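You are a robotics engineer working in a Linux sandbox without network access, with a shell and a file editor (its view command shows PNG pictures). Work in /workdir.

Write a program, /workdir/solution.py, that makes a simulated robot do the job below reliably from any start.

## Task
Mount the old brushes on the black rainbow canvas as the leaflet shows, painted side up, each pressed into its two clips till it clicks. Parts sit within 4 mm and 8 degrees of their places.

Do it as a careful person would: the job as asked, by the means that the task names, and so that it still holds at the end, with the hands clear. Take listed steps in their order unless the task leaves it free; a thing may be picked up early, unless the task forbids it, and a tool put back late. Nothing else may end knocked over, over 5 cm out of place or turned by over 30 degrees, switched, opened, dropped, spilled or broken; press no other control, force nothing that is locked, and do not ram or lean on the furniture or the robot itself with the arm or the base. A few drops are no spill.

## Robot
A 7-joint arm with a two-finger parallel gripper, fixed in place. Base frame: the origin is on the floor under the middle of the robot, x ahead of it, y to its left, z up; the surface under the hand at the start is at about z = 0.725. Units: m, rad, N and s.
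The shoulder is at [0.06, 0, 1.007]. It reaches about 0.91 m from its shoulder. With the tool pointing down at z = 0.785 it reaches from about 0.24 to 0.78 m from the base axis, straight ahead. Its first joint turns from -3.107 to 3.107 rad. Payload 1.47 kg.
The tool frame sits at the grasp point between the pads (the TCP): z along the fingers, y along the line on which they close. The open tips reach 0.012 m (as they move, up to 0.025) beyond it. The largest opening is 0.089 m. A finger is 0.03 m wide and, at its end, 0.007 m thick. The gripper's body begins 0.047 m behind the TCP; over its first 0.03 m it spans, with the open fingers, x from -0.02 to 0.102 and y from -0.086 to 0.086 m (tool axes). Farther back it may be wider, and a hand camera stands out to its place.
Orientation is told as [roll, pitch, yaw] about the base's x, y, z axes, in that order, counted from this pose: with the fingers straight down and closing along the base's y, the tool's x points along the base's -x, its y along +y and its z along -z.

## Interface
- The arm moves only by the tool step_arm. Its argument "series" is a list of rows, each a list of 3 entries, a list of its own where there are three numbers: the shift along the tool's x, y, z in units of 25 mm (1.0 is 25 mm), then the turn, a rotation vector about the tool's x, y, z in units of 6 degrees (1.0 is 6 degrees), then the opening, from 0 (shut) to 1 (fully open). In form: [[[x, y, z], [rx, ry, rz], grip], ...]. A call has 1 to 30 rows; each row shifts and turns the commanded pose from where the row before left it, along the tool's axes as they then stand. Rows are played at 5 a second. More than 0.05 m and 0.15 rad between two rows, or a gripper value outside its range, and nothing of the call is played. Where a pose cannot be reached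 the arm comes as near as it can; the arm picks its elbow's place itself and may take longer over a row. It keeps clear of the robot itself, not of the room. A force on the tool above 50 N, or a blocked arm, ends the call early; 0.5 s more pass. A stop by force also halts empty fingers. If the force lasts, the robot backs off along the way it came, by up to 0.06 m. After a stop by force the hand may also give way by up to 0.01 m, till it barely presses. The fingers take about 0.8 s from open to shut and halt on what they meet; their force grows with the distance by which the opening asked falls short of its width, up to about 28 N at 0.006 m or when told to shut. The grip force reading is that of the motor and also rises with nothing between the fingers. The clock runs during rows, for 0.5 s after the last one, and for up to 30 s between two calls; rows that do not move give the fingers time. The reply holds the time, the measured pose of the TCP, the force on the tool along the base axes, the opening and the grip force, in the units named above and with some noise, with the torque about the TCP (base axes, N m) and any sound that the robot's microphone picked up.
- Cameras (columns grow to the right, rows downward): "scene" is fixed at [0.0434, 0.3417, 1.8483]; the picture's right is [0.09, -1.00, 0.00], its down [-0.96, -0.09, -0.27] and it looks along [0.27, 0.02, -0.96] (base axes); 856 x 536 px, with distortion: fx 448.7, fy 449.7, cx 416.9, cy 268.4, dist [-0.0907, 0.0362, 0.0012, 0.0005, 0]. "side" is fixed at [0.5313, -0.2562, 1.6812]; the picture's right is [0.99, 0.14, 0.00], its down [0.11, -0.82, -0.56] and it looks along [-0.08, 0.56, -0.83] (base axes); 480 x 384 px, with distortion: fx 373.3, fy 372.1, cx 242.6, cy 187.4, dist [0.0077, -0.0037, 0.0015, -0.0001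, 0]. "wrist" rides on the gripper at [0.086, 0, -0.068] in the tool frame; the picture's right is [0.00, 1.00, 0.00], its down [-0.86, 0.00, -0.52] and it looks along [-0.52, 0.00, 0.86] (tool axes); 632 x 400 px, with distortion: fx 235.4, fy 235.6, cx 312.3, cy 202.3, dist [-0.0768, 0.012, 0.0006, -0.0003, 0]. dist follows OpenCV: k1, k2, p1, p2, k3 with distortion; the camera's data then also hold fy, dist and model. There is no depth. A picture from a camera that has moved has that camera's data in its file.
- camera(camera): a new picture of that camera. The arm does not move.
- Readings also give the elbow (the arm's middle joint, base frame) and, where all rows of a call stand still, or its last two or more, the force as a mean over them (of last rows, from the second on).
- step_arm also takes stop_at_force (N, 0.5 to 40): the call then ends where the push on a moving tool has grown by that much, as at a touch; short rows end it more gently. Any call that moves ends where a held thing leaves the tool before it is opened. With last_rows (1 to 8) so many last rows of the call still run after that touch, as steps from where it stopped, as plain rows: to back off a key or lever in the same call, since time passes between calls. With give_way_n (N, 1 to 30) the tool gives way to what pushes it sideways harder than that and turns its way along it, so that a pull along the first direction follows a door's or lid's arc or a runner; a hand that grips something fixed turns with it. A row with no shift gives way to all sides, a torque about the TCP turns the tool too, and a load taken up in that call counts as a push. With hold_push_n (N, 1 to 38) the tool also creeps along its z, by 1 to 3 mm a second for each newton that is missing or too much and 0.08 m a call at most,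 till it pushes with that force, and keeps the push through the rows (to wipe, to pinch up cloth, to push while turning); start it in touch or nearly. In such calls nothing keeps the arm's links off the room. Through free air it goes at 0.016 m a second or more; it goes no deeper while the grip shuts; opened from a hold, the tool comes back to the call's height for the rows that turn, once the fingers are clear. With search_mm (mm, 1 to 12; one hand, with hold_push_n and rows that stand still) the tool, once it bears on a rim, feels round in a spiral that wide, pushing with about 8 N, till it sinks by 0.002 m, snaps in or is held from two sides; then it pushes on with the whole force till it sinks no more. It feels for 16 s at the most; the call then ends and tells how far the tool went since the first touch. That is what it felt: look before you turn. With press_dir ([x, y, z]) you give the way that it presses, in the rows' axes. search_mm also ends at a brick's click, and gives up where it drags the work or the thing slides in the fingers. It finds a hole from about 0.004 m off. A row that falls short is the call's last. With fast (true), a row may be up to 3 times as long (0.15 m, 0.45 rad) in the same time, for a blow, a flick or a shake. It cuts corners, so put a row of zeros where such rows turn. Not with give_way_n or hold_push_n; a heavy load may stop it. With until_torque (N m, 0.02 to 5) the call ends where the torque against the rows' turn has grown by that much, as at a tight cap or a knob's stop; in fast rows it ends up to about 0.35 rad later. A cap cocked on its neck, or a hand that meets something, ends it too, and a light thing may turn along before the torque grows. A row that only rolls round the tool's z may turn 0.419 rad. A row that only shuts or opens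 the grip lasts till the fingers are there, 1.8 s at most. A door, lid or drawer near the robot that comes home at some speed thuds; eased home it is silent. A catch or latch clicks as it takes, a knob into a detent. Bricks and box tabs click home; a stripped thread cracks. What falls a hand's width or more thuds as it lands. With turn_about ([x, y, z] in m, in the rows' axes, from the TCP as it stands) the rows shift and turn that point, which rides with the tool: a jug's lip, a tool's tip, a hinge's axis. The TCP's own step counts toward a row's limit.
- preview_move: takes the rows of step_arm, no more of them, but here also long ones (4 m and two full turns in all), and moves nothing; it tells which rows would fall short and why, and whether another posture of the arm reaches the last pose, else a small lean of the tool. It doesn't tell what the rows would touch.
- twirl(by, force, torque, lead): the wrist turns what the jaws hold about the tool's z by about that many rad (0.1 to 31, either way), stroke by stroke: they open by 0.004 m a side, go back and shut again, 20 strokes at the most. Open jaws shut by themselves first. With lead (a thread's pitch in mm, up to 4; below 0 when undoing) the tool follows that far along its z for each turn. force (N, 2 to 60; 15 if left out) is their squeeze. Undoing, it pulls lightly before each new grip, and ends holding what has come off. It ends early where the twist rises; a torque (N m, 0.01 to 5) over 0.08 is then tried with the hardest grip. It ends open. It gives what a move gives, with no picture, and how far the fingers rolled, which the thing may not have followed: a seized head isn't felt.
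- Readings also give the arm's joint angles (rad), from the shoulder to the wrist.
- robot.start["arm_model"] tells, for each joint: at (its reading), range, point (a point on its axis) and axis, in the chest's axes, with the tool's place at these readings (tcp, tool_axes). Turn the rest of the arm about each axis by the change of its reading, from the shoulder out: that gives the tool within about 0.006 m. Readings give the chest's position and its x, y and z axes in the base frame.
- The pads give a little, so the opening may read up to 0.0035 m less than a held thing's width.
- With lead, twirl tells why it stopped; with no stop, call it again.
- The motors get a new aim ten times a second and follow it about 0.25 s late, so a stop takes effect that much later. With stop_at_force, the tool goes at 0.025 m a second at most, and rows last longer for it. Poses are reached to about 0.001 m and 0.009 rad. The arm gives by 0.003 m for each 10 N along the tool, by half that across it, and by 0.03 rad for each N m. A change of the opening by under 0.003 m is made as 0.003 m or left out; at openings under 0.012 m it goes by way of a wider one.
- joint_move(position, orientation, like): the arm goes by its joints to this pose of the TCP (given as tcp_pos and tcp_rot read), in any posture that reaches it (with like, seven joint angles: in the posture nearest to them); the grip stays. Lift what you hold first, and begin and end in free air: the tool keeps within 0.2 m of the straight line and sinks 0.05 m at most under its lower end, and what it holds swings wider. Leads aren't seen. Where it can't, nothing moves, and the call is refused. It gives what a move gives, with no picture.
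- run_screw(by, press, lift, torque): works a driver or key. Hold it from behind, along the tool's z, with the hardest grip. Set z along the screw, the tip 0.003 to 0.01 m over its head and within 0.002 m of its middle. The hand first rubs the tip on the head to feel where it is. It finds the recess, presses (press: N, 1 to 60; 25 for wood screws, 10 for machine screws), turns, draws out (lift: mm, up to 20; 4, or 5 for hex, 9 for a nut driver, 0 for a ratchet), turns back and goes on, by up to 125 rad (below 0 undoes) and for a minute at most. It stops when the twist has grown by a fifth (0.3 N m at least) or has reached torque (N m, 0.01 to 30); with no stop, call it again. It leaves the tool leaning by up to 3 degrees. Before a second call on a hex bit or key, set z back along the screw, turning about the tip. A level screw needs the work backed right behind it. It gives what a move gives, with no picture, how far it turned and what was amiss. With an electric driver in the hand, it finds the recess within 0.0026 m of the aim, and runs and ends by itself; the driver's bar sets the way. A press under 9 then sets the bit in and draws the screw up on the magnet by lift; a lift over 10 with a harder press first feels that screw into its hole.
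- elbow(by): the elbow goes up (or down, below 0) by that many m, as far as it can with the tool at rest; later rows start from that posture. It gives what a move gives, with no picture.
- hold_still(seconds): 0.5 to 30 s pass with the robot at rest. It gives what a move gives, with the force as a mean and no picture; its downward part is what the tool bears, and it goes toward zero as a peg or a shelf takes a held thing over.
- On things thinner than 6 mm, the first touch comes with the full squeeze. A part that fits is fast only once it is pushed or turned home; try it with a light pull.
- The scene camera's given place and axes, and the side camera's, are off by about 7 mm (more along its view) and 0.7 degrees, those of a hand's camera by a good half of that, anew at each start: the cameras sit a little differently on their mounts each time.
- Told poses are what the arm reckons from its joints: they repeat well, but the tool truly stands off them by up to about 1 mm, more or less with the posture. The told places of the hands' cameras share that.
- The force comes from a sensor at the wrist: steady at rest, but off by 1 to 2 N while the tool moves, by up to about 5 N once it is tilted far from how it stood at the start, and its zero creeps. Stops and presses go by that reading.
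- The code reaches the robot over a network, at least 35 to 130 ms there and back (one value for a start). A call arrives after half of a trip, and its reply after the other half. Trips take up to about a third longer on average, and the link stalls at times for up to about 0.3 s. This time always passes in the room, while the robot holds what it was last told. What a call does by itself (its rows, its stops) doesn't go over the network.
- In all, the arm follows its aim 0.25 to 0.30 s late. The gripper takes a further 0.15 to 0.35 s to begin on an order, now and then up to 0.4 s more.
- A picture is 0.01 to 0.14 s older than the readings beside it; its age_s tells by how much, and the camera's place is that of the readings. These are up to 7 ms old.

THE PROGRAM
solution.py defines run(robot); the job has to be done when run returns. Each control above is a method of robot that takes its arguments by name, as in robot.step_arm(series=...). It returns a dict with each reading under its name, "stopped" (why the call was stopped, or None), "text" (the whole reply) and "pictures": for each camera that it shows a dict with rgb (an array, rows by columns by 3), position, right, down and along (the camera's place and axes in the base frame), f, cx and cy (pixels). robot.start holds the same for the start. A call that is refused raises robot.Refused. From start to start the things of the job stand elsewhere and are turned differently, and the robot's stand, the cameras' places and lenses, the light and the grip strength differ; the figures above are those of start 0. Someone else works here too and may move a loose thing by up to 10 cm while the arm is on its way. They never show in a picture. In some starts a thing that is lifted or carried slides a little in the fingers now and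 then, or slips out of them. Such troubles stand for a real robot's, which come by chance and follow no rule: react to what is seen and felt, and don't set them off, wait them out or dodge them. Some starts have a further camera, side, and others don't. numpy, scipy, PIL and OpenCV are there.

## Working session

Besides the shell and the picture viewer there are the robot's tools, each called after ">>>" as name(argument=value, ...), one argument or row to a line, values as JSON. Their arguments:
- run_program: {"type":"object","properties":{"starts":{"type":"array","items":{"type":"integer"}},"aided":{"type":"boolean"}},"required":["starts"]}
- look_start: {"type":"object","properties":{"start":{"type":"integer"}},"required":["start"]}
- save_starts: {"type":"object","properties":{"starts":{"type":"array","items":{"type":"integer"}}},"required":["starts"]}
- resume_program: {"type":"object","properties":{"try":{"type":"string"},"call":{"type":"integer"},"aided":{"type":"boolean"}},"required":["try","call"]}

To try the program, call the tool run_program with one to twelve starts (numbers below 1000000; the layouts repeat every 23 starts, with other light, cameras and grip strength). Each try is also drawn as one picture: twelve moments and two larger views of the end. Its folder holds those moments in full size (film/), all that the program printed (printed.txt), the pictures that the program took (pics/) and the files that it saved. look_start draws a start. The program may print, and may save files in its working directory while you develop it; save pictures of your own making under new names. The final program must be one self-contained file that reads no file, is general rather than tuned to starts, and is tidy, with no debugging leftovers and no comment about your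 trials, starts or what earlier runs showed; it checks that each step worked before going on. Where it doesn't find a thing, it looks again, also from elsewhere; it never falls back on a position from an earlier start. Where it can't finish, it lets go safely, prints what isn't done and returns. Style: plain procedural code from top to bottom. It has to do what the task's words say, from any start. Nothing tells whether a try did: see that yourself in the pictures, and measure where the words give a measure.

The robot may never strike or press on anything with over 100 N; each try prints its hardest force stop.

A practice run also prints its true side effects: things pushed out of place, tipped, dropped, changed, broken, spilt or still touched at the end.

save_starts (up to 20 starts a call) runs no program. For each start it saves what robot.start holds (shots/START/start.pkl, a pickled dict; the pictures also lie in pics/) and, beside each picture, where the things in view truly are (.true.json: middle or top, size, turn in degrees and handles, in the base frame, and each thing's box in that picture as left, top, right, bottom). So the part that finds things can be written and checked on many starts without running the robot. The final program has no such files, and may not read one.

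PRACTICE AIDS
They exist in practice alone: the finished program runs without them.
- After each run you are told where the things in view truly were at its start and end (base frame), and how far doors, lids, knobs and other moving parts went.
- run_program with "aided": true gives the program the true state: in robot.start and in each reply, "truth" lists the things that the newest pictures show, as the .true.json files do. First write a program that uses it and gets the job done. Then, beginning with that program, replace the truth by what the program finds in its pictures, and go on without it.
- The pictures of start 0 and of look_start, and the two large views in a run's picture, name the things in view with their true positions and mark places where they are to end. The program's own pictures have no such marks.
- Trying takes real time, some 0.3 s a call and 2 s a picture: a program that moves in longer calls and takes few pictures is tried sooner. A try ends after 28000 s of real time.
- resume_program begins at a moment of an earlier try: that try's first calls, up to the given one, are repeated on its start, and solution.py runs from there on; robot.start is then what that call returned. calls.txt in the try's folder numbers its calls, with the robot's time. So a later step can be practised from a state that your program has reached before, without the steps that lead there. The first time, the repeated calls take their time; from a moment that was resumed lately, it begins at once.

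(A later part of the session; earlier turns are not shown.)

```bash
cd /workdir && cat src/e_brush.py
```

```text
# ---------------------------------------------------------------- seeing brushes

# Stretches in log-chroma (red over green, yellow over blue), pale to full: the seven paints, table and wood, grey.
TINTS = np.array([[[-0.15, 0.35], [-0.27, 0.7]], [[0.0, 0.36], [0.09, 1.2]], [[0.29, 0.6], [0.48, 0.98]],
                  [[0.45, 0.25], [1.0, 0.6]], [[0.17, -0.06], [0.55, 0.05]], [[0.2, -0.18], [0.45, -0.33]],
                  [[-0.17, -0.28], [-0.47, -0.7]], [[0.02, 0.1], [0.23, 0.42]], [[0.0, 0.0], [0.02, 0.1]]], np.float32)


def chroma(rgb):
    log = np.log(rgb + 20)
    return np.stack([log[..., 0] - log[..., 1], (log[..., 0] + log[..., 1]) / 2 - log[..., 2]], -1)


def paint_map(view, colours):
    """Picture with four channels: how surely a pixel shows one of these paints, its chroma and its log brightness."""
    rgb = cv2.GaussianBlur(view.rgb, (0, 0), 0.6)
    tint, gaps = chroma(rgb) - S.cast, []
    for pale, full in TINTS:
        along = np.clip((tint - pale) @ (full - pale) / ((full - pale) @ (full - pale)), 0, 1)
        off = tint - pale - along[..., None] * (full - pale)
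        gaps.append(np.hypot(off[..., 0], off[..., 1]))
    own, other = np.min([gaps[k] for k in colours], 0), np.min(np.delete(gaps, colours, 0), 0)
    return np.dstack([np.clip(0.5 + (other - own) / 0.25, 0, 1), tint, 0.35 * np.log(rgb.mean(-1) + 10)]).astype(np.float32)


def half_width(lane, s):
    """Half of a brush's width and of its thickness at distances s from the handle's tip."""
    back = LENGTH[lane] - s
    handle = np.minimum(np.interp(s, [0, 0.03, 0.045], [0.0031, 0.0053, RADIUS]), np.interp(back, [0.068, 0.08], [0.0046, RADIUS]))
    if HEAD_WIDTH[lane]:
        head = [np.interp(back, [0.025, 0.068], [end, 0.0046]) for end in (HEAD_WIDTH[lane] / 2, 0.0022)]
    else:
        head = [np.interp(back, [0, 0.005, 0.015, 0.057, 0.068], [0.0008, 0.003, 0.0055, RADIUS, 0.0046])] * 2
    return [np.where(back > 0.068, handle, size) for size in head]


def brush_axes(poses):
    yaw, pitch = poses[..., 3], poses[..., 4]
    return np.stack([np.cos(yaw) * np.cos(pitch), np.sin(yaw) * np.cos(pitch), np.sin(pitch)], -1)


def outline_match(views, maps, lane, poses, margin):
    """How well brush poses [x, y, z, yaw, pitch] match, from 0 to about 1.

    A pose gains by the contrast across its outline, and loses where a bar goes on beyond its ends."""
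    length, beyond = LENGTH[lane], margin + np.array([0.001, 0.004, 0.008, 0.014, 0.022])
    s = np.concatenate([np.linspace(0.002, length - 0.002, 36), -beyond, length + beyond])
    within = (s > 0) & (s < length)
    wide, thick = half_width(lane, s)
    axis = brush_axes(poses)
    line = poses[:, None, :3] + (length / 2 - s)[:, None] * axis[:, None]
    weight = np.append(np.tile(np.where(within, 1, -1.2), 2), [2, 2, 2, 1, 1, 1])
    painted = np.append(np.tile(np.interp(s, [0.02, 0.06], [0, 0.35]), 2), [0, 0, 0, 0.35, 0.35, 0.35])
    total, number = 0, 0
    for view, image in zip(views, maps):
        side = np.cross(axis, eye(view)[0] - poses[:, :3])
        side /= np.linalg.norm(side, axis=1, keepdims=True)
        half = np.sqrt(wide ** 2 + (thick ** 2 - wide ** 2) * side[:, 2:] ** 2)
        points = []
        for out, apart in ((-margin, 0), (margin, 0.008 + HEAD_WIDTH[lane] / 4 * (s > 0))):
            flank = np.where(within, np.maximum(half + out, 0), apart)[..., None] * side[:, None]
            ends = [poses[:, :3] + sign * (length / 2 + out) * axis + t * spread * side
                    for sign, spread in ((1, 0.0012), (-1, HEAD_WIDTH[lane] / 4)) for t in (-1, 0, 1)]
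            points += [line - flank, line + flank, np.stack(ends, 1)]
        values, seen = sample(view, np.concatenate(points, 1), image)
        (inside, outside), seen = np.split(values, 2, 1), np.logical_and(*np.split(seen, 2, 1))
        step = np.tanh(np.linalg.norm(inside[..., 1:] - outside[..., 1:], axis=-1) / 0.3) * (1 - outside[..., 0])
        contrast = painted * (inside[..., 0] - outside[..., 0]) + (1 - painted) * step
        total, number = total + (contrast * seen) @ weight, number + seen @ np.maximum(weight, 0)
    return total / (number + 8)


def fit_brush(views, maps, lane, pose, spread, margins):
    """Refines a brush pose by drawing poses round the best ones so far. Gives the pose and its match."""
    chance, scatter = np.random.default_rng(0), np.diag(np.square(spread))
    highest = CANVAS_Z + (0.028 if np.all(np.abs(in_canvas(pose[:3])[:2]) < [HALF_U + 0.015, HALF_V + 0.015]) else 0.008)
    for margin in margins:
        poses = chance.multivariate_normal(pose, scatter, 200, method="eigh")
        slant = np.abs(np.sin(poses[:, 4])) * LENGTH[lane] / 2
        unlikely = 20 * np.maximum(TABLE_Z + 0.003 + slant - poses[:, 2], 0) + 10 * np.maximum(poses[:, 2] - highest, 0) + 2 * slant
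        best = poses[np.argsort(unlikely - outline_match(views, maps, lane, poses, margin))[:20]]
        scatter = (best - pose).T @ (best - pose) / len(best) + np.diag(np.square(margin * np.array([0.1, 0.1, 0.1, 1.5, 1.5])))
        pose = best.mean(0)
    return pose, outline_match(views, maps, lane, pose[None], margins[-1])[0]


def loose_ground(points):
    """Where a loose brush may lie: on the table, but not on the leaflet, the paint or the lanes that are filled."""
    u, v, _ = np.moveaxis(in_canvas(points), -1, 0)
    across, back, _ = np.moveaxis(in_canvas(points, S.leaflet), -1, 0)
    filled = np.isin(np.round(u / 0.027 + 6.5), S.mounted)
    on_paint = (np.abs(u) < HALF_U + 0.004) & (np.abs(v) < HALF_V + 0.006) & ((v < -0.055) | filled)
    return (np.abs(u) < 0.59) & (v > -0.27) & (v < 0.42) & ~on_paint & ~((np.abs(across) < 0.22) & (back > -0.005))


def spot_bars(views):
    """Rough poses of the strongest bars of paint on the table."""
    step, maps = 0.0025, [paint_map(view, range(7))[..., 0].copy() for view in views]
    u, v = np.meshgrid(np.arange(-0.65, 0.65, step), np.arange(-0.3, 0.42, step))
    x, y = np.meshgrid(*[np.arange(-34, 35) * step] * 2)
    best, poses = np.zeros(u.shape, np.float32), np.zeros(u.shape + (5,))
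    for height in (-0.012, 0.006):
        points = on_canvas(u, v, height + 0.018 * ((np.abs(u) < HALF_U) & (np.abs(v) < HALF_V)))
        paint, number = 0, 0.5
        for view, image in zip(views, maps):
            values, seen = sample(view, points, image)
            weight = seen * (eye(view)[0][2] - CANVAS_Z) ** 2 / ((eye(view)[0] - points) ** 2).sum(-1) * 2
            paint, number = paint + values * weight, number + weight
        paint = (paint / number * loose_ground(points)).astype(np.float32)
        for angle in np.radians(np.arange(0, 180, 7.5)):
            along, off = np.abs(x * np.cos(angle) + y * np.sin(angle)), np.abs(y * np.cos(angle) - x * np.sin(angle))
            core, flank = (along < 0.08) & (off < 0.006), (along < 0.08) & (off > 0.012) & (off < 0.02)
            response = cv2.filter2D(paint, -1, (core / core.sum() - flank / flank.sum()).astype(np.float32))
            better = response > best
            best[better], poses[better, :3], poses[better, 3] = response[better], points[better], S.canvas[2] + angle
    bars = []
    while len(bars) < 24 and best.max() > 0.12:
        pose = poses[np.unravel_index(best.argmax(), best.shape)].copy()
        along, off = ((poses[..., :3] - pose[:3]) @ np.array([level(pose[3]), level(pose[3] + np.pi / 2)]).T).transpose(2, 0, 1)
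        best[(np.abs(along) < 0.17) & (np.abs(off) < 0.012 + 0.08 * np.abs(along))] = 0
        bars.append(pose)
    return bars


def tip_dullness(views, lane, pose):
    """How much darker and greyer the handle's end is than the head, from -1 to 1."""
    along = LENGTH[lane] / 2 - np.linspace(0.004, 0.028, 13)
    rgb, seen = map(np.array, zip(*[sample(view, pose[:3] + np.array([along, -along])[..., None] * brush_axes(pose)) for view in views]))
    vivid, seen = np.log(rgb.max(-1) + 10) + np.linalg.norm(chroma(rgb), axis=-1), seen.all(1)
    return np.tanh(((vivid[:, 1] - vivid[:, 0]) * seen).sum() / (seen.sum() + 1) / 0.4)


def paint_colour(views, pose):
    """The paint that a bar's most colourful pixels show."""
    points = grid(pose[:3], np.outer(np.linspace(-0.004, 0.004, 5), level(pose[3] + np.pi / 2)),
                  np.outer(np.linspace(-0.08, 0.08, 60), brush_axes(pose)))
    tint = np.concatenate([chroma(rgb[seen]) - S.cast for rgb, seen in (sample(view, points) for view in views)] + [np.zeros((1, 2))])
    vivid = np.linalg.norm(tint - TINTS[7, 0] - np.outer(np.clip(tint[:, 1] - 0.1, 0, 0.3), [0.65, 1]), axis=1)
    hue = bearing(tint[vivid >= np.percentile(vivid, 70)].mean(0))
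    return int(np.abs(wrap(bearing(TINTS[:7].mean(1).T) - hue)).argmin())


def match_both_types(views, maps, colour, pose):
    """Fits the flat and the pointed brush of a colour to a bar, either way round: {lane: (pose, match)}."""
    fits = {}
    for lane in (2 * colour, 2 * colour + 1):
        for flip in (0, np.pi):
            poses = np.array([pose + [*(slide * level(pose[3] + swing)), swing + flip, 0]
                              for slide in np.arange(-0.072, 0.073, 0.004) for swing in (-0.06, -0.03, 0, 0.03, 0.06)])
            first = poses[outline_match(views, maps, lane, poses, 0.004).argmax()]
            fit, match = fit_brush(views, maps, lane, first, [0.005, 0.005, 0.008, 0.03, 0.1], [0.004] * 3 + [0.003] * 3 + [0.002] * 4)
            match += 0.1 * tip_dullness(views, lane, fit)
            if lane not in fits or match > fits[lane][1]:
                fits[lane] = (fit, match)
    return fits


def sight_of(view, pose):
    """The share of a brush that is in a view and not behind the fingers or the leaflet."""
    line = pose[:3] + np.outer(np.linspace(-0.1, 0.1, 11), level(pose[3]))
    rays = line + np.linspace(0.1, 0.9, 9)[:, None, None] * (eye(view)[0] - line)
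    return (sample(view, line[None])[1][0] & (leaflet_gap(rays.reshape(-1, 3)).reshape(9, -1).min(0) > 0)).mean()


def spot_brushes(views):
    """All loose brushes in the pictures: their colour, their fits as either type, and how flat their heads look."""
    found, maps = [], {}
    for bar in spot_bars(views):
        merit = [sight_of(view, bar) ** 3 / np.linalg.norm(eye(view)[0] - bar[:3]) for view in views]
        chosen = [i for i in np.argsort(merit)[::-1][:3] if merit[i] >= 0.3 * max(merit)]
        colour = paint_colour([views[i] for i in chosen], bar)
        for i in chosen:
            if (i, colour) not in maps:
                maps[i, colour] = paint_map(views[i], [colour])
        fits = match_both_types([views[i] for i in chosen], [maps[i, colour] for i in chosen], colour, bar)
        pose, match = max(fits.values(), key=lambda fit: fit[1])
        found.append(SimpleNamespace(colour=colour, fits=fits, flatness=flatness(fits), pose=pose, match=match))
    brushes = []
    for brush in sorted(found, key=lambda brush: -brush.match):
        if brush.match > 0.28 and not any(same_bar(brush.pose, other.pose) for other in brushes):
            brushes.append(brush)
    return brushes


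def flatness(fits):
    return sum(match if HEAD_WIDTH[lane] else -match for lane, (_, match) in fits.items())


def same_bar(a, b):
    apart = a[:3] - b[:3]
    return abs(apart @ level(b[3])) < 0.13 and abs(apart @ level(b[3] + np.pi / 2)) < 0.009 and abs(np.sin(a[3] - b[3])) < 0.2


def as_brush(pose, lane):
    return SimpleNamespace(tip=pose[:3] + brush_axes(pose) * LENGTH[lane] / 2, axis=brush_axes(pose))


def see_again(view, lane, guess):
    """Fits both brushes of a lane's colour near a guessed pose in one close view."""
    maps = [paint_map(view, [lane // 2])]
    poses = np.array([guess + [*(aside * level(guess[3] + np.pi / 2)), swing, 0]
                      for aside in np.arange(-0.03, 0.031, 0.002) for swing in np.arange(-0.24, 0.25, 0.03)])
    return match_both_types([view], maps, lane // 2, poses[outline_match([view], maps, lane, poses, 0.004).argmax()])


def see_in_depth(views, lane, guess):
    """Fits a brush in two close views, from its fit in the first. Gives the pose and its match in the second."""
    maps, place = [paint_map(view, [lane // 2]) for view in views], eye(views[0])[0]
    heights = np.arange(TABLE_Z + 0.003, CANVAS_Z + 0.045, 0.003)
    rays = [guess[:3] + sign * brush_axes(guess) * LENGTH[lane] / 2 - place for sign in (1, -1)]
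    tips, heads = (place + np.outer((z.ravel() - place[2]) / ray[2], ray) for z, ray in zip(np.meshgrid(heights, heights), rays))
    axis = (tips - heads) / np.linalg.norm(tips - heads, axis=1, keepdims=True)
    poses = np.column_stack([tips - axis * LENGTH[lane] / 2, bearing(axis.T), np.arcsin(axis[:, 2])])
    first = poses[outline_match(views, maps, lane, poses, 0.003).argmax()]
    pose, _ = fit_brush(views, maps, lane, first, [0.003, 0.003, 0.003, 0.02, 0.04], [0.003] * 3 + [0.0018] * 4 + [0.001] * 5)
    match = outline_match(views[1:], maps[1:], lane, pose[None], 0.002)[0]
    for height in (TABLE_Z + RADIUS, REST_Z + RADIUS):
        if abs(pose[2] - height) < 0.002 and abs(pose[4]) < 0.02:
            pose[2], pose[4] = height, 0
    return pose, match


def clutter_beside(view, brush, lane):
    """How much of a rest or of another brush lies beside a brush, for each mm along it and across it (-24 to 24)."""
    along = np.arange(-0.02, LENGTH[lane] + 0.02, 0.001)
    points = grid(brush.tip, np.outer(np.arange(-24, 25) * 0.001, level(bearing(brush.axis) - np.pi / 2)), -np.outer(along, brush.axis))
    values, seen = sample(view, points, paint_map(view, range(7)))
    wood = np.clip(((values[..., 1:3] - S.table_tint) @ [0.55, 0.83] - 0.08) / 0.08, 0, 1)
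    return np.where(seen, np.maximum(values[..., 0], wood * (points[..., 2] < REST_Z + 0.003)), 0.3)


def slide_in_hand(before, after):
    """Follows the speckles of the held handle from one picture to a later one. Gives its ends in tool axes."""
    place, axes = before.tool
    spots = grid(S.held[0] - [0, 0, 0.0045], np.outer(np.linspace(-0.0025, 0.0025, 7), [0, 1, 0]),
                 np.outer(np.arange(0.004, 0.066, 0.0005), unit(S.held[1] - S.held[0]))).reshape(-1, 3)
    spots = spots[sample(before, (place + spots @ axes.T)[None])[1][0]]
    pivot = np.array([0, 0, FINGER_END - 0.0045])
    textures = []
    for view in (before, after):
        grey = np.log(view.rgb.mean(-1) + 10)
        textures.append(cv2.GaussianBlur(grey, (0, 0), 1.0) - cv2.GaussianBlur(grey, (7, 25), 1.0, sigmaY=5))

    def moved(points, slides):
        return np.array([(points - pivot) @ turn([0, tilt, 0]).T + pivot + [along, 0, down] for along, down, tilt in slides])

    def likeness(slides):
        then = sample(before, (place + spots @ axes.T)[None], textures[0])[0][0]
        now, seen = sample(before, place + moved(spots, slides) @ axes.T, textures[1])
        return (now * seen) @ then / np.sqrt(((now * seen) ** 2).sum(1) * (then @ then) + 1e-9)

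    best = np.zeros(3)
    DBG('  likeness', likeness([best])[0], len(spots))
    if len(spots) < 150 or likeness([best])[0] > 0.85:
        return S.held
    for span, count in (([0.02, 0.003, 0.24], (81, 3, 13)), ([0.0008, 0.002, 0.04], (9, 5, 9))):
        slides = best + np.stack(np.meshgrid(*[np.linspace(-s, s, n) for s, n in zip(span, count)]), -1).reshape(-1, 3)
        best = slides[(likeness(slides) - 10 * np.abs(slides[:, 1]) - 0.2 * np.abs(slides[:, 2])).argmax()]
    DBG('  slid', best * 1000, likeness([best])[0])
    return moved(S.held, [best])[0] if likeness([best])[0] > max(0.5, likeness([np.zeros(3)])[0] + 0.1) else S.held


def lane_brush(lane, height=SEAT_HEIGHT + 0.001):
    return SimpleNamespace(tip=on_canvas(LANE_U[lane], PEG_V[lane] - TIP_TO_PEG, height), axis=canvas_axes()[1])


def read_lane(views, lane):
    """Compares the paint on the handle in a lane, seen from both sides, with that of a brush lying on its clips.

    Gives the roll, how far the tip is short of its place, and how well that accounts for the pictures."""
    brush, tint = lane_brush(lane), unit(PAINT_RGB[lane // 2] - PAINT_RGB[lane // 2].mean())
    along, across = np.arange(-0.008, LENGTH[lane] - 0.082, 0.0005), np.arange(-0.009, 0.0091, 0.00025)
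    shaft = (along > 0.03) & (np.abs(along - middle_offset(lane) + CLIP_GAP / 2) > 0.009)
    rolls, profiles, models, tip = np.radians(np.arange(-172.5, 181, 7.5)), [], [], 0
    for view in views:
        sight = in_canvas(eye(view)[0]) - in_canvas(brush.tip)
        slant = np.arctan2(sight[0], sight[2])
        side = np.cos(slant) * canvas_axes()[0] - np.sin(slant) * UP
        rgb = sample(view, grid(brush.tip, np.outer(across, side), -np.outer(along, brush.axis)))[0]
        paint = rgb @ tint / (rgb.mean(-1) + 60)
        paint -= np.median(paint[:6])
        glare = np.clip((rgb.min(-1) - 120) / 60, 0, 1) * (np.abs(across) < 0.005)
        profiles.append([paint[shaft].mean(0), glare[shaft].mean(0)])
        tip = tip + (rgb @ tint)[:, np.abs(across) < 0.003].mean(1)
        angle = slant + np.arcsin(np.clip(across / RADIUS, -1, 1)) - rolls[:, None]
        painted = np.clip((np.radians(135) - np.abs(wrap(angle))) / np.radians(30), 0, 1) * (np.abs(across) < RADIUS)
        models.append(cv2.GaussianBlur(painted, (13, 1), 2.5))
    paint, glare = np.concatenate(profiles, 1)
    seen = np.clip(2 * paint / max(np.percentile(paint, 85), 0.12) - 0.4 + glare, 0, 1)
    errors = np.abs(np.concatenate(models, 1) - seen).mean(1)
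    tip = np.maximum(tip - np.median(tip[:6]), 0)
    rise = np.convolve(np.log(tip + 0.1 * np.median(tip[32:96]) + 5), [1, 1, 1, 1, 0, -1, -1, -1, -1], "valid")[:60]
    first = np.argmax(rise > 0.55 * rise.max())
    return rolls[errors.argmin()], along[4 + first + rise[first:first + 7].argmax()], 1 - errors.min()
```

```bash
cd /workdir && cat src/f_job.py src/dev.py
```

```text
# ---------------------------------------------------------------- getting to know the table

# Camera places for looking over the table: u, v, height, heading and lean in degrees, and the fingers' opening.
OVERVIEW = (0.0, 0.03, 0.37, 0, 13)
SURVEY = [(-0.10, -0.02, 0.23, 75, 0, 0.016), (-0.35, -0.09, 0.31, 0, 20, FULL_OPENING), (-0.37, 0.11, 0.32, 0, 28, FULL_OPENING),
          (0.37, 0.11, 0.32, 0, 28, FULL_OPENING), (0.35, -0.09, 0.31, 0, 20, FULL_OPENING), (0.10, -0.02, 0.23, -75, 0, 0.016)]


def begin(robot):
    """Draws the arm in and brings it into its plain posture, elbow up and wrist unwound."""
    start = robot.start
    S.robot, S.mount, S.held, S.opening, S.mounted, S.loose, S.lane = robot, np.zeros(6), None, 0.016, [], [], None
    S.model = {key: np.array(start["arm_model"][key], float) for key in ("at", "point", "axis", "tcp", "tool_axes")}
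    S.model["axis"] /= np.linalg.norm(S.model["axis"], axis=1, keepdims=True)
    S.chest = np.array(start["chest position"], float)
    S.shoulder = S.chest + S.model["point"][1]
    S.first_view = make_view(start["pictures"]["wrist"])
    note(start)
    S.aim = (S.place, S.axes)
    inward = S.shoulder * [1, 1, 0] + 0.38 * level(outward(S.place)) + 1.08 * UP
    play([(S.place + t * (inward - S.place), S.axes) for t in np.linspace(0, 1, 11)[1:]])
    heading, unwind = heading_and_lean(S.axes)[0], S.joints[6]
    play([(inward, tool_axes(heading + t * unwind)) for t in np.linspace(0, 1, 23)[1:]])
    straighten_arm()


def survey(overview, nudge=0.0):
    """Pictures of the whole table; a nudge shifts the camera's places, for a second look from elsewhere."""
    views = [overview]
    for u, v, height, heading, lean, opening in SURVEY:
        S.opening = opening
        views.append(look_from(u + nudge * np.sign(u), v - abs(nudge) / 2, height, heading, lean))
    return views


def list_loose(views):
    """Notes where the leaflet and the loose brushes are, and the colours of canvas and table in this light."""
    leaflet, contrast = spot_leaflet(views)
    if contrast > 0.3:
        S.leaflet = leaflet
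    u, v = np.meshgrid(np.linspace(-0.2, 0.2, 41), np.linspace(0, 0.006, 4))
    S.cast = np.median(chroma(sample(views[0], on_canvas(u * 0.95, v + 0.116))[0]), (0, 1)) - np.float32([0, -0.035])
    S.table_tint = np.median(chroma(sample(views[0], on_canvas(u, v + 0.142, -0.018))[0]), (0, 1)) - S.cast
    S.loose = spot_brushes(views)
    DBG('leaflet', in_canvas(np.append(leaflet[:2], 0)), contrast, 'cast', S.cast, S.table_tint)
    DBG('loose', ' '.join('%d:%.2f/%.2f' % (b.colour, b.match, b.flatness) for b in sorted(S.loose, key=lambda b: b.colour)))


def find_canvas():
    """Finds the canvas, learns how the hand camera sits, and looks over the table."""
    views = [make_view(picture, False) for name, picture in S.robot.start["pictures"].items() if name != "wrist"]
    first = outward(S.place)
    for swing in (0, -0.6, 0.6):
        heading = np.clip(first + swing, -0.9, 1.4)
        move(S.shoulder * [1, 1, 0] + 0.36 * level(heading) + 1.09 * UP, tool_axes(heading, 0.3 * level(heading)))
        guesses = sorted((spot_canvas(view) for view in views + [look()]), key=lambda guess: -guess[1])
        for guess, match in guesses[:2]:
            ahead = in_canvas(S.shoulder, guess)
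            if match < 0.6 or not (-0.7 < ahead[1] < -0.2 and abs(ahead[0]) < 0.4):
                continue
            S.room, S.leaflet = guess, np.append(on_canvas(0, 0.15, canvas=guess)[:2], guess[2])
            overview = look_from(*OVERVIEW)
            S.canvas, match = spot_canvas(overview)
            S.canvas, share = fit_canvas([overview], S.canvas, [0.024, 0.016, 0.01])
            if match > 0.7 and np.linalg.norm(S.canvas[:2] - guess[:2]) < 0.15:
                S.room, S.leaflet = S.canvas, np.append(on_canvas(0, 0.15)[:2], S.canvas[2])
                views = survey(overview)
                S.canvas, share = fit_canvas(views, S.canvas, [0.022, 0.016, 0.01, 0.006, 0.003, 0.003], True)
                DBG('canvas', S.canvas, share, S.mount * 1000)
                if share > 0.6:
                    S.room = S.canvas
                    list_loose(views)
                    return True
                S.mount = np.zeros(6)
        views = [make_view(S.robot.camera(camera="scene")["pictures"]["scene"], False)]
    return False


def follow_canvas(views, reaches=(0.005, 0.003)):
    """Follows the canvas in new pictures. Tells whether it is still about where it was."""
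    free = [lane for lane in range(14) if lane not in S.mounted and lane != S.lane]
    canvas, share = fit_canvas(views, S.canvas, reaches, free_lanes=free)
    DBG('track', (canvas - S.canvas) * 1000, share)
    if share > 0.5:
        S.canvas = canvas
    return share > 0.5


def overview_canvas():
    """Takes a picture from high up and finds the canvas in it anew. Gives the picture."""
    S.opening = 0.016 if S.held is None else 0.0
    view = look_from(*OVERVIEW)
    if not follow_canvas([view]):
        S.canvas = fit_canvas([view], spot_canvas(view)[0], [0.024, 0.016, 0.01])[0]
        follow_canvas([view], (0.006, 0.004, 0.003))
    return view


# ---------------------------------------------------------------- taking a brush

GRIP_DEPTH = 0.0045
WIDE, NARROW = 0.021, 0.017


def middle_offset(lane):
    """Distance from a seated brush's handle tip to the point midway between its clips."""
    return PEG_V[lane] - TIP_TO_PEG - CLIP_V[lane] + CLIP_GAP / 2


def grip_pose(brush, offset, pitch=0.0, roll=0.0):
    """Tool pose for a grip that far from the handle's tip, with the camera over the handle."""
    point = brush.tip - brush.axis * offset
    heading = bearing(brush.axis)
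    axes = tool_axes(heading, np.arcsin(brush.axis[2]) * level(heading)) @ turn([roll, 0, 0]) @ turn([0, pitch, 0])
    wound = winding(point, axes)
    axes = axes @ turn([0, 0, wound - np.clip(wound, -2.96, 2.96)])
    place = point - (FINGER_END - GRIP_DEPTH + 0.012 * abs(np.sin(pitch))) * axes[:, 2]
    return place - max(TABLE_Z - lowest_finger(place, axes, 2 * RADIUS), 0) / -axes[2, 2] * axes[:, 2], axes


def lowest_finger(place, axes, opening):
    return place[2] + FINGER_END * axes[2, 2] - 0.015 * abs(axes[2, 0]) - (opening / 2 + 0.007) * abs(axes[2, 1])


def bite(lane, offset, pitch, roll):
    """How far the upper finger of a leaning hand reaches down the side of a brush that lies on the table."""
    from_corner = np.linspace(0.002, 0.03, 15)
    wide, thick = half_width(lane, offset + np.copysign(1, pitch) * (0.015 - from_corner))
    edge = from_corner * abs(np.sin(pitch)) + (0.008 + 2 * wide) * abs(np.sin(roll))
    return (RADIUS + 0.414 * thick - edge)[wide > wide.max() - 0.0003].max()


def grip_sites(lane, clutter, tried):
    """Places for the fingers along a brush, with their costs. All of them miss the clips when the brush is laid."""
    middle, sites = middle_offset(lane), []
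    offsets = [(middle, 0), (middle - 0.008, 2), (middle + 0.008, 2), (middle + 0.051, 26 if HEAD_WIDTH[lane] else 14)]
    offsets += [(offset, 12 + 200 * (middle - 0.051 - offset)) for offset in np.arange(middle - 0.051, 0.014, -0.012)]
    for offset, cost in offsets:
        for aside, opening, extra in ((0, WIDE, 0), (0, NARROW, 3), (-0.0025, NARROW, 9), (0.0025, NARROW, 9)):
            blocked = 0
            if clutter is not None:
                across = np.abs(np.arange(-24, 25) * 0.001 - aside) - opening / 2
                rows = clutter[int(offset * 1000) + 4:int(offset * 1000) + 37]
                under = rows[:, (across > -0.0005) & (across < 0.008) & (np.abs(np.arange(-24, 25)) > 8)]
                blocked = np.sqrt(under.mean())
            again = sum(12 * (abs(offset - old.offset) < 0.02) + 12 * (offset == old.offset and aside == old.aside) for old in tried)
            sites.append(SimpleNamespace(offset=offset, aside=aside, opening=opening, blocked=blocked, cost=cost + extra + again))
    clearest = min(site.blocked for site in sites)
    for site in sites:
        site.cost += 120 * max(site.blocked - clearest - 0.12, 0)
    return sorted(sites, key=lambda site: site.cost)


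def lean_for(brush, lane, offset):
    """The least lean with which the arm can grip a brush at an offset and lay it in its lane: cost, pitch and roll."""
    leans = [(20 * abs(pitch) + 35 * abs(roll), pitch, roll)
             for pitch in np.radians([0, 6, -6, 12, -12, 18, -18, 24]) for roll in np.radians(np.arange(-26, 27, 2))]
    if (brush.tip - brush.axis * offset)[2] < TABLE_Z + RADIUS + 0.003:
        leans = [(cost + 1.5e6 * max(0.0055 - bite(lane, offset, *lean), 0) ** 2, *lean) for cost, *lean in leans if bite(lane, offset, *lean) > 0]
    best = (np.inf, 0.0, 0.0)
    for cost, pitch, roll in sorted(leans):
        if cost >= best[0]:
            break
        place, axes = grip_pose(brush, offset, pitch, roll)
        gap = pose_gap(place, axes)
        gap = min(gap, pose_gap(place - 0.05 * axes[:, 2], axes)) if gap > 0 else gap
        cost += 1200 * max(0.02 - gap, 0)
        if gap > 0 and cost < best[0] and pose_gap(*grip_pose(lane_brush(lane), offset, pitch)) > 0:
            best = (cost, pitch, roll)
    return best


def plan_grip(brush, lane, clutter=None, tried=()):
    """The most upright grip that the arm can take with room to spare, or None."""
    best, leans = None, {}
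    for site in grip_sites(lane, clutter, tried):
        if best and site.cost >= best.cost:
            break
        if site.offset not in leans:
            leans[site.offset] = lean_for(brush, lane, site.offset)
        cost, site.pitch, site.roll = leans[site.offset]
        site.cost += cost + 100 * abs(site.roll) * (site.opening == WIDE) * (brush.tip[2] < REST_Z - 0.006)
        if site.cost < (best.cost if best else np.inf):
            best = site
    return best


def side_view_pose(pose):
    """A tool pose with room for the hand from which the camera sees a whole brush from one side, or None."""
    options, across = [], level(pose[3] + np.pi / 2)
    for spin in (0, 0.6, -0.6, 1.57, -1.57, 2.5, -2.5, 3.14):
        ahead = level(pose[3] + spin)
        for height, lean, forth in ((0.17, 0, 0.08), (0.17, 0.3, 0.06), (0.22, 0, 0.08), (0.22, 0.3, 0.04), (0.2, 0.6, 0),
                                    (0.2, 0.7, -0.07), (0.2, 0.9, -0.14)):
            axes = tool_axes(pose[3] + spin, lean * ahead)
            for aside in (0.1, -0.1, 0.07, -0.07, 0.15, -0.15):
                place = pose[:3] + forth * np.cos(spin) * level(pose[3]) + aside * across + height * UP - axes @ CAMERA_AT
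                far, hidden = np.linalg.norm((place - S.shoulder)[:2]), 1 - sight_of(view_from(place, axes), pose)
                cost = 0.4 * abs(spin) + lean + 8 * height + 12 * abs(abs(aside) - 0.1) + 2 * abs(far - 0.45) + 8 * hidden
                options.append((cost + (abs(winding(place, axes)) > 2.8), len(options), place, axes))
    return next(((place, axes) for _, _, place, axes in sorted(options) if pose_gap(place, axes) > 0.025), None)


def look_down(brush, grip):
    """A picture of a brush from above its grip pose, with the camera as near over its tip as there is room."""
    place, axes = grip_pose(brush, grip.offset, grip.pitch, grip.roll)
    ahead = (brush.tip - place) @ axes[:, 0] - CAMERA_AT[0] + 0.004
    S.opening = 0.045
    for forth in (ahead, ahead - 0.015, ahead * 0.5, 0):
        spot = place + axes @ [forth, 0, -0.05]
        spot[2] = max(spot[2], place[2] + 0.045)
        if pose_gap(spot, axes) > 0.012 and abs(winding(spot, axes) - winding(place, axes)) < 1:
            break
    travel(spot, axes)
    return look()


def choose_brush(lane):
    """The loose brush that suits a lane best, or None."""
    sign = 1 if HEAD_WIDTH[lane] else -1
    same = [brush for brush in S.loose if brush.colour == lane // 2][:1 if lane ^ 1 in S.mounted else 2]
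    best = max(same, key=lambda brush: sign * brush.flatness, default=None)
    return best if best and (len(same) == 2 or sign * best.flatness > (-0.12 if lane ^ 1 in S.mounted else 0.02)) else None


def examine(found, lane):
    """Looks at a found brush from its side and from above. Gives its place and the clutter beside it, or None."""
    spot = side_view_pose(found.fits[lane][0])
    if spot is None:
        return None
    S.opening = 0.0
    travel(*spot)
    TAG('side', lane)
    side = look()
    fits = see_again(side, lane, found.fits[lane][0])
    pose, match = fits[lane]
    DBG('side', match, flatness(fits), found.flatness, PERR(pose, lane))
    if max(fit[1] for fit in fits.values()) < 0.5 or paint_colour([side], pose) != lane // 2:
        return None
    found.fits, found.flatness = fits, found.flatness + flatness(fits) / 3
    grip = plan_grip(as_brush(pose, lane), lane)
    if grip is None or choose_brush(lane) is not found:
        return None
    TAG('hover', lane)
    above = look_down(as_brush(pose, lane), grip)
    pose, match = see_in_depth([side, above], lane, pose)
    DBG('hover', match, PERR(pose, lane))
    brush = as_brush(pose, lane)
    return (brush, clutter_beside(above, brush, lane)) if match > 0.45 else None


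def close_on(brush, grip):
    """Feels its way down round a brush and shuts the fingers. Tells whether they hold something of its size."""
    place, axes = grip_pose(brush, grip.offset, grip.pitch, grip.roll)
    place = place + grip.aside * level(bearing(brush.axis) - np.pi / 2)
    S.opening = grip.opening
    if not travel(place - 0.03 * axes[:, 2], axes):
        return False
    feel_down(place, axes)
    short = (place - S.place) @ axes[:, 2]
    DBG('down', 'short', short * 1000, 'low', (lowest_finger(S.place, S.axes, S.opening) - TABLE_Z) * 1000, 'err', (S.place - place) @ axes * 1000, S.force, S.joints)
    if short > 0.003:
        return False
    if lowest_finger(place, axes, grip.opening) < TABLE_Z + 0.0005:
        play([(place + 0.0025 * axes[:, 2], axes)], in_touch=True)
    set_opening(0.0)
    DBG('shut', S.width, S.force, (S.place - place) @ axes * 1000)
    return 0.006 < S.width < 0.024


def take(brush, clutter, lane, tried):
    """Grips a brush where the fingers have room, and lifts it. Gives the grip, or None."""
    for _ in range(4):
        grip = plan_grip(brush, lane, clutter, tried)
        DBG('grip', grip)
        if grip is None:
            return None
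        tried.append(grip)
        if close_on(brush, grip):
            S.held = (np.array([brush.tip, brush.tip - brush.axis * LENGTH[lane]]) - S.place) @ S.axes * [1, 0, 1]
            TAG('shut', lane)
            grip.view = look()
            rise(max(CARRY_Z - brush.tip[2] + brush.axis[2] * grip.offset, 0.04))
            return grip if still_held() else None
        shut = S.opening == 0
        set_opening(grip.opening)
        rise(0.04)
        if shut:
            return None
    return None


def still_held():
    if S.width < 0.005:
        S.held = None
    return S.held is not None


# ---------------------------------------------------------------- mounting a brush

def hold_pose(brush, roll):
    """Tool pose that puts the held brush where the given one lies."""
    along = unit(S.held[0] - S.held[1])
    axes = tool_axes(bearing(brush.axis)) @ turn([roll, 0, 0]) @ turn([0, np.arctan2(along[2], along[0]), 0])
    return brush.tip - axes @ S.held[0], axes


def let_go():
    set_opening(max(S.width, 2 * RADIUS) + 0.0045)
    S.held = None
    rise(0.035)


def lay(lane, grip):
    """Carries the held brush to its lane, lays it on the lips of its clips and lets go. Tells whether it got there."""
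    roll = np.clip(grip.roll / 2, -0.14, 0.14)
    for _ in range(3):
        place, axes = hold_pose(lane_brush(lane), roll)
        ahead = canvas_axes()[1]
        spot = place + 0.05 * UP + (0.105 - (place + axes @ CAMERA_AT - on_canvas(0, 0)) @ ahead) * ahead
        travel(spot, axes @ turn([0, max(0.0, 0.14 - grip.pitch), 0]))
        if not still_held():
            return False
        TAG('carry', lane)
        view = look()
        if follow_canvas([view]):
            break
        overview_canvas()
    S.held = slide_in_hand(grip.view, view)
    place, axes = hold_pose(lane_brush(lane), roll)
    move(place - 0.02 * axes[:, 2], axes, 0.02)
    if not still_held():
        return False
    touched = feel_down(place, axes, 0.008)
    DBG('laid', touched, (S.place - place) @ axes * 1000, S.force, S.width, S.joints)
    let_go()
    return True


def inspect(lane):
    """Looks at a lane from both sides. Gives the brush's roll and how far it is short of its peg, or None if none lies there."""
    for _ in range(2):
        axes, views = tool_axes(S.canvas[2] + np.pi / 2, 0.2 * canvas_axes()[1]), []
        S.opening = 0.0
        for side in (-1, 1):
            travel(on_canvas(LANE_U[lane] + side * 0.125, PEG_V[lane], 0.135) - axes @ CAMERA_AT, axes)
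            TAG('lane', lane)
            views.append(look())
        if follow_canvas(views):
            roll, short, match = read_lane(views, lane)
            DBG('inspect', np.degrees(roll), short * 1000, match)
            return (roll, short) if match > 0.84 else None
        overview_canvas()
    return None


def regrip(lane, first_lean, last_lean, shift=0.0):
    """Takes the brush off its clips' lips, rolls it by leaning the hand, shifts it toward the peg and lays it back."""
    def pose(lean, lift=0.0, along=0.0):
        brush = lane_brush(lane, SEAT_HEIGHT + 0.001 + lift)
        return grip_pose(brush, middle_offset(lane) - along, 0.0, lean)

    start = -np.clip(shift, -0.007, 0.007)
    place, axes = pose(first_lean, along=start)
    S.opening = 0.0185
    travel(place - 0.03 * axes[:, 2], axes)
    feel_down(place, axes)
    if (place - S.place) @ axes[:, 2] < 0.003:
        set_opening(0.0)
    held = 0.009 < S.width < 0.0145
    DBG('regrip', first_lean, last_lean, shift, held, S.width, (S.place - place) @ axes * 1000)
    if held:
        play([pose(first_lean, 0.004, start)] + [pose(lean, 0.004, start + shift) for lean in np.linspace(first_lean, last_lean, 7)])
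        feel_down(*pose(last_lean, 0.0, start + shift), 0.002)
    let_go()
    return held


def set_right(lane, steps, shift):
    """Rolls the brush to the right by so many of its handle's eight faces, and shifts it toward the peg."""
    leans = [(0.0, 0.58)] * steps + [(0.0, 0.0)] if steps >= 0 else [(0.56, 0.0)] * -steps
    return all(regrip(lane, *pair, shift if k == 0 else 0.0) for k, pair in enumerate(leans))


def press(lane):
    """Presses the brush down between its clips with the shut fingertips. Tells whether it clicked."""
    axes = tool_axes(S.canvas[2] + np.pi / 2)
    top = on_canvas(LANE_U[lane], CLIP_V[lane] - CLIP_GAP / 2, SEAT_HEIGHT + 0.001 + RADIUS + FINGER_END)
    S.opening = 0.0
    travel(top + 0.02 * UP, axes)
    play(poses_between(S.aim, (top + 0.002 * UP, axes), 0.006) + [(top + 0.002 * UP, axes)] * 2)
    rest, aim, clicked, push = S.force, top + 0.002 * UP, False, np.zeros(3)
    while not clicked and push[2] < 41 and aim[2] > top[2] - 0.034 and S.place[2] > top[2] - 0.005:
        down = 0.005 if push[2] < 2 else 0.0025
        aim = aim - down * UP - 0.46 * min(down, max(top[2] - aim[2] + down, 0)) * level(outward(top)) + 0.0001 * push * [1, 1, 0]
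        if not play([(aim, axes)], in_touch=True):
            break
        push, clicked = S.force - rest, heard_click()
        DBG('  press', (aim - top) * 1000, (S.place - top) * 1000, push, S.sounds)
    play(poses_between(S.aim, (top + 0.002 * UP, axes), 0.008) + [(top + 0.03 * UP, axes)])
    DBG('pressed', clicked, heard_click(), push[2])
    return clicked or heard_click()


def heard_click():
    return "snap" in S.sounds or "click" in S.sounds


def seat(lane):
    """Sets the brush that lies in a lane right and presses it home. Tells whether it clicked."""
    corrections, presses, pressed = 0, 0, False
    while presses < 3 and corrections < 6:
        state = inspect(lane)
        if state is None:
            return False
        roll, short = state
        doubt = np.radians(10 if pressed else (20, 27, 27, 55, 55, 55)[corrections])
        steps = -int(np.sign(roll) * max(round(abs(roll) / (np.pi / 4)), 1)) if abs(roll) > doubt else 0
        if steps or pressed or abs(short) > 0.0017 + 0.0007 * corrections:
            corrections, pressed = corrections + 1, False
            if not set_right(lane, steps, short if abs(short) > 0.0007 else 0.0):
                return False
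        elif press(lane):
            return True
        else:
            presses, pressed = presses + 1, True
    return False


def mount(lane):
    """Fetches a lane's brush and mounts it. Looks over the table again whenever the brush isn't where it was seen."""
    S.lane, tried = lane, []
    for attempt in range(6):
        if abs(S.joints[2]) > 0.9:
            go_home()
        found = choose_brush(lane)
        sight = found and examine(found, lane)
        if found and not sight and (choose_brush(lane) or found) is not found:
            continue
        grip = sight and take(*sight, lane, tried)
        if grip:
            S.loose, tried = [brush for brush in S.loose if brush is not found], []
            if lay(lane, grip) and seat(lane):
                return True
        TAG('survey', lane)
        list_loose(survey(overview_canvas(), 0.03 * (attempt % 3 - 1) * (attempt > 0)))
    return False


def seen_mounted(view, lane):
    """Tells whether a picture shows a brush of the lane's colour in the lane's clips."""
    brush = lane_brush(lane, SEAT_HEIGHT)
    pose = np.array([*(brush.tip - brush.axis * LENGTH[lane] / 2), bearing(brush.axis), 0])
    match = outline_match([view], [paint_map(view, [lane // 2])], lane, pose[None], 0.003)[0]
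    DBG('final', lane, match)
    return match > 0.0


def put_down():
    """Sets what the fingers hold down gently on whatever is below, and lets go."""
    if S.held is not None:
        feel_down(np.append(S.aim[0][:2], TABLE_Z + FINGER_END + 0.002), S.aim[1])
        let_go()


def mount_all():
    """Goes through the lanes in the leaflet's order, checks them in a picture and returns to those that are left."""
    for _ in range(2):
        for lane in LANES():
            if lane not in S.mounted and mount(lane):
                S.mounted.append(lane)
            DBG('LANE', lane, lane in S.mounted)
        TAG('end', -1)
        view = overview_canvas()
        S.mounted = [lane for lane in S.mounted if seen_mounted(view, lane)]
        if len(S.mounted) == len(LANES()):
            break


def run(robot):
    try:
        begin(robot)
        if find_canvas():
            mount_all()
            go_home()
        else:
            print("The canvas was not found.")
    except robot.Refused as refusal:
        print("The robot refused a move:", refusal)
        S.aim = (S.place, S.axes)
        put_down()
    for lane in range(14):
        if lane not in S.mounted:
            print("Not done: the", "flat" if HEAD_WIDTH[lane] else "pointed", COLOURS[lane // 2], "brush is not in its clips.")


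# ---- development only
import pickle, time, traceback
np.set_printoptions(precision=3, suppress=True, linewidth=220)
NAMES = [('flat ' if HEAD_WIDTH[i] else 'pointed ') + COLOURS[i // 2] + ' brush' for i in range(14)]
D = SimpleNamespace(log=[], tag=('survey', -1), truth={}, last=None, calls=0)
OUT = []
def DBG(*a): OUT.append(' '.join(map(str, ('[%d %.0f]' % (D.calls, D.last['t'] if D.last else 0), *[round(float(x), 4) if isinstance(x, (float, np.floating)) else x for x in a]))).replace('\n', ' ').replace('np.float64', '').replace('namespace', ''))
def TAG(*a): D.tag = a
def TRUE_CANVAS():
    t = D.truth['black rainbow canvas']; return np.array([*t['centre'][:2], np.radians(t['yaw'])])
KEYS = {0: [0.228, 0.464], 1: [0.468, -0.256], 2: [0.436, 0.249], 3: [0.043, 0.432], 4: [0.417, 0.333], 5: [0.389, 0.154], 6: [0.445, 0.054], 7: [0.432, 0.255], 8: [0.431, 0.03], 9: [0.436, -0.309], 10: [0.462, -0.03], 11: [0.05, 0.373], 12: [0.247, 0.422], 13: [0.377, 0.106], 14: [0.37, 0.128], 15: [0.213, 0.452], 16: [0.298, 0.321], 17: [0.413, 0.139], 18: [0.449, -0.113], 19: [0.532, -0.027], 20: [0.462, 0.269], 21: [0.427, 0.271], 22: [0.456, -0.08]}
TEST = {}
def LANES():
    k = min(KEYS, key=lambda k: np.linalg.norm(np.array(KEYS[k]) - S.robot.start['tcp_pos'][:2]))
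    return TEST.get(k, range(14))
def PERR(pose, lane):
    t = D.truth.get(NAMES[lane])
    if not t: return ''
    d = pose[:3] - t['centre']; h = level(pose[3])
    return 'err %s z%.4f p%.1f t%d' % ((np.array([d @ h, d @ np.cross(UP, h), d[2]]) * 1000).round(1), pose[2], np.degrees(pose[4]), t['tilt'])
class Rec:
    def __init__(s, robot): s.r = robot; s.start = robot.start; s.Refused = robot.Refused; s.upd(robot.start, 'start')
    def upd(s, r, what):
        for t in r.get('truth') or []:
            old = D.truth.get(t['name']); D.truth[t['name']] = t
            if old and 'rest' not in t['name'] and t['name'] != (NAMES[D.tag[1]] if D.tag[0] in ('shut', 'carry', 'lane') else '') and np.linalg.norm(np.array(old['centre']) - t['centre']) > 0.0045:
                DBG('MOVED', t['name'], old['centre'], t['centre'], old['yaw'], t['yaw'], D.tag)
    def __getattr__(s, name):
        def f(**kw):
            r = getattr(s.r, name)(**kw); D.calls += 1
            if name == 'camera':
                s.upd(r, name)
                D.log.append(dict(tag=D.tag, cam=kw['camera'], pic=r['pictures'][kw['camera']], truth=r.get('truth'), known=dict(D.truth), width=S.width, place=S.place, axes=S.axes, held=S.held, canvas=getattr(S, 'canvas', None), mount=S.mount, call=D.calls))
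                if D.tag[0] in ('carry', 'lane', 'shut') and r.get('truth'):
                    t = D.truth[NAMES[D.tag[1]]]
                    if S.held is not None: DBG('  truth in hand', D.tag[0], ((np.array(t['centre']) - S.place) @ S.axes - S.held.mean(0)) * 1000, t['tilt'])
                    else: DBG('  truth in lane', (in_canvas(np.array(t['centre']), TRUE_CANVAS()) - [LANE_U[D.tag[1]], PEG_V[D.tag[1]] - 0.0053 - LENGTH[D.tag[1]] / 2, SEAT_HEIGHT]) * 1000, t['yaw'] - D.truth['black rainbow canvas']['yaw'], t['tilt'])
            else:
                if 't' in r: D.last = r
                extra = [l for l in r['text'].splitlines() if not l.startswith(('chest', 'elbow:', 'joint a', 't:', 'tcp', 'ft_', 'moment', 'grip', 'stops so', 'joints allow', 'mean force'))]
                if name != 'step_arm' or extra or r['stopped']: DBG('  >', name, str(r['stopped'])[:70], extra, r.get('joint angles'))
                elif not kw.get('stop_at_force') and len(kw['series']) > 1 and np.linalg.norm(np.array(r['tcp_pos']) - S.aim[0]) > 0.003: DBG('  > OFF', (np.array(r['tcp_pos']) - S.aim[0]) * 1000, r['joint angles'], r['ft_force'])
            return r
        return f
_run = run
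def run(robot):
    t0 = time.process_time()
    try: _run(Rec(robot))
    except Exception: print(traceback.format_exc())
    pickle.dump(D.log, open('log.pkl', 'wb'))
    DBG('cpu', time.process_time() - t0, 'pictures', len(D.log))
    open('dbg.txt', 'w').write('\n'.join(OUT) + '\n')
```

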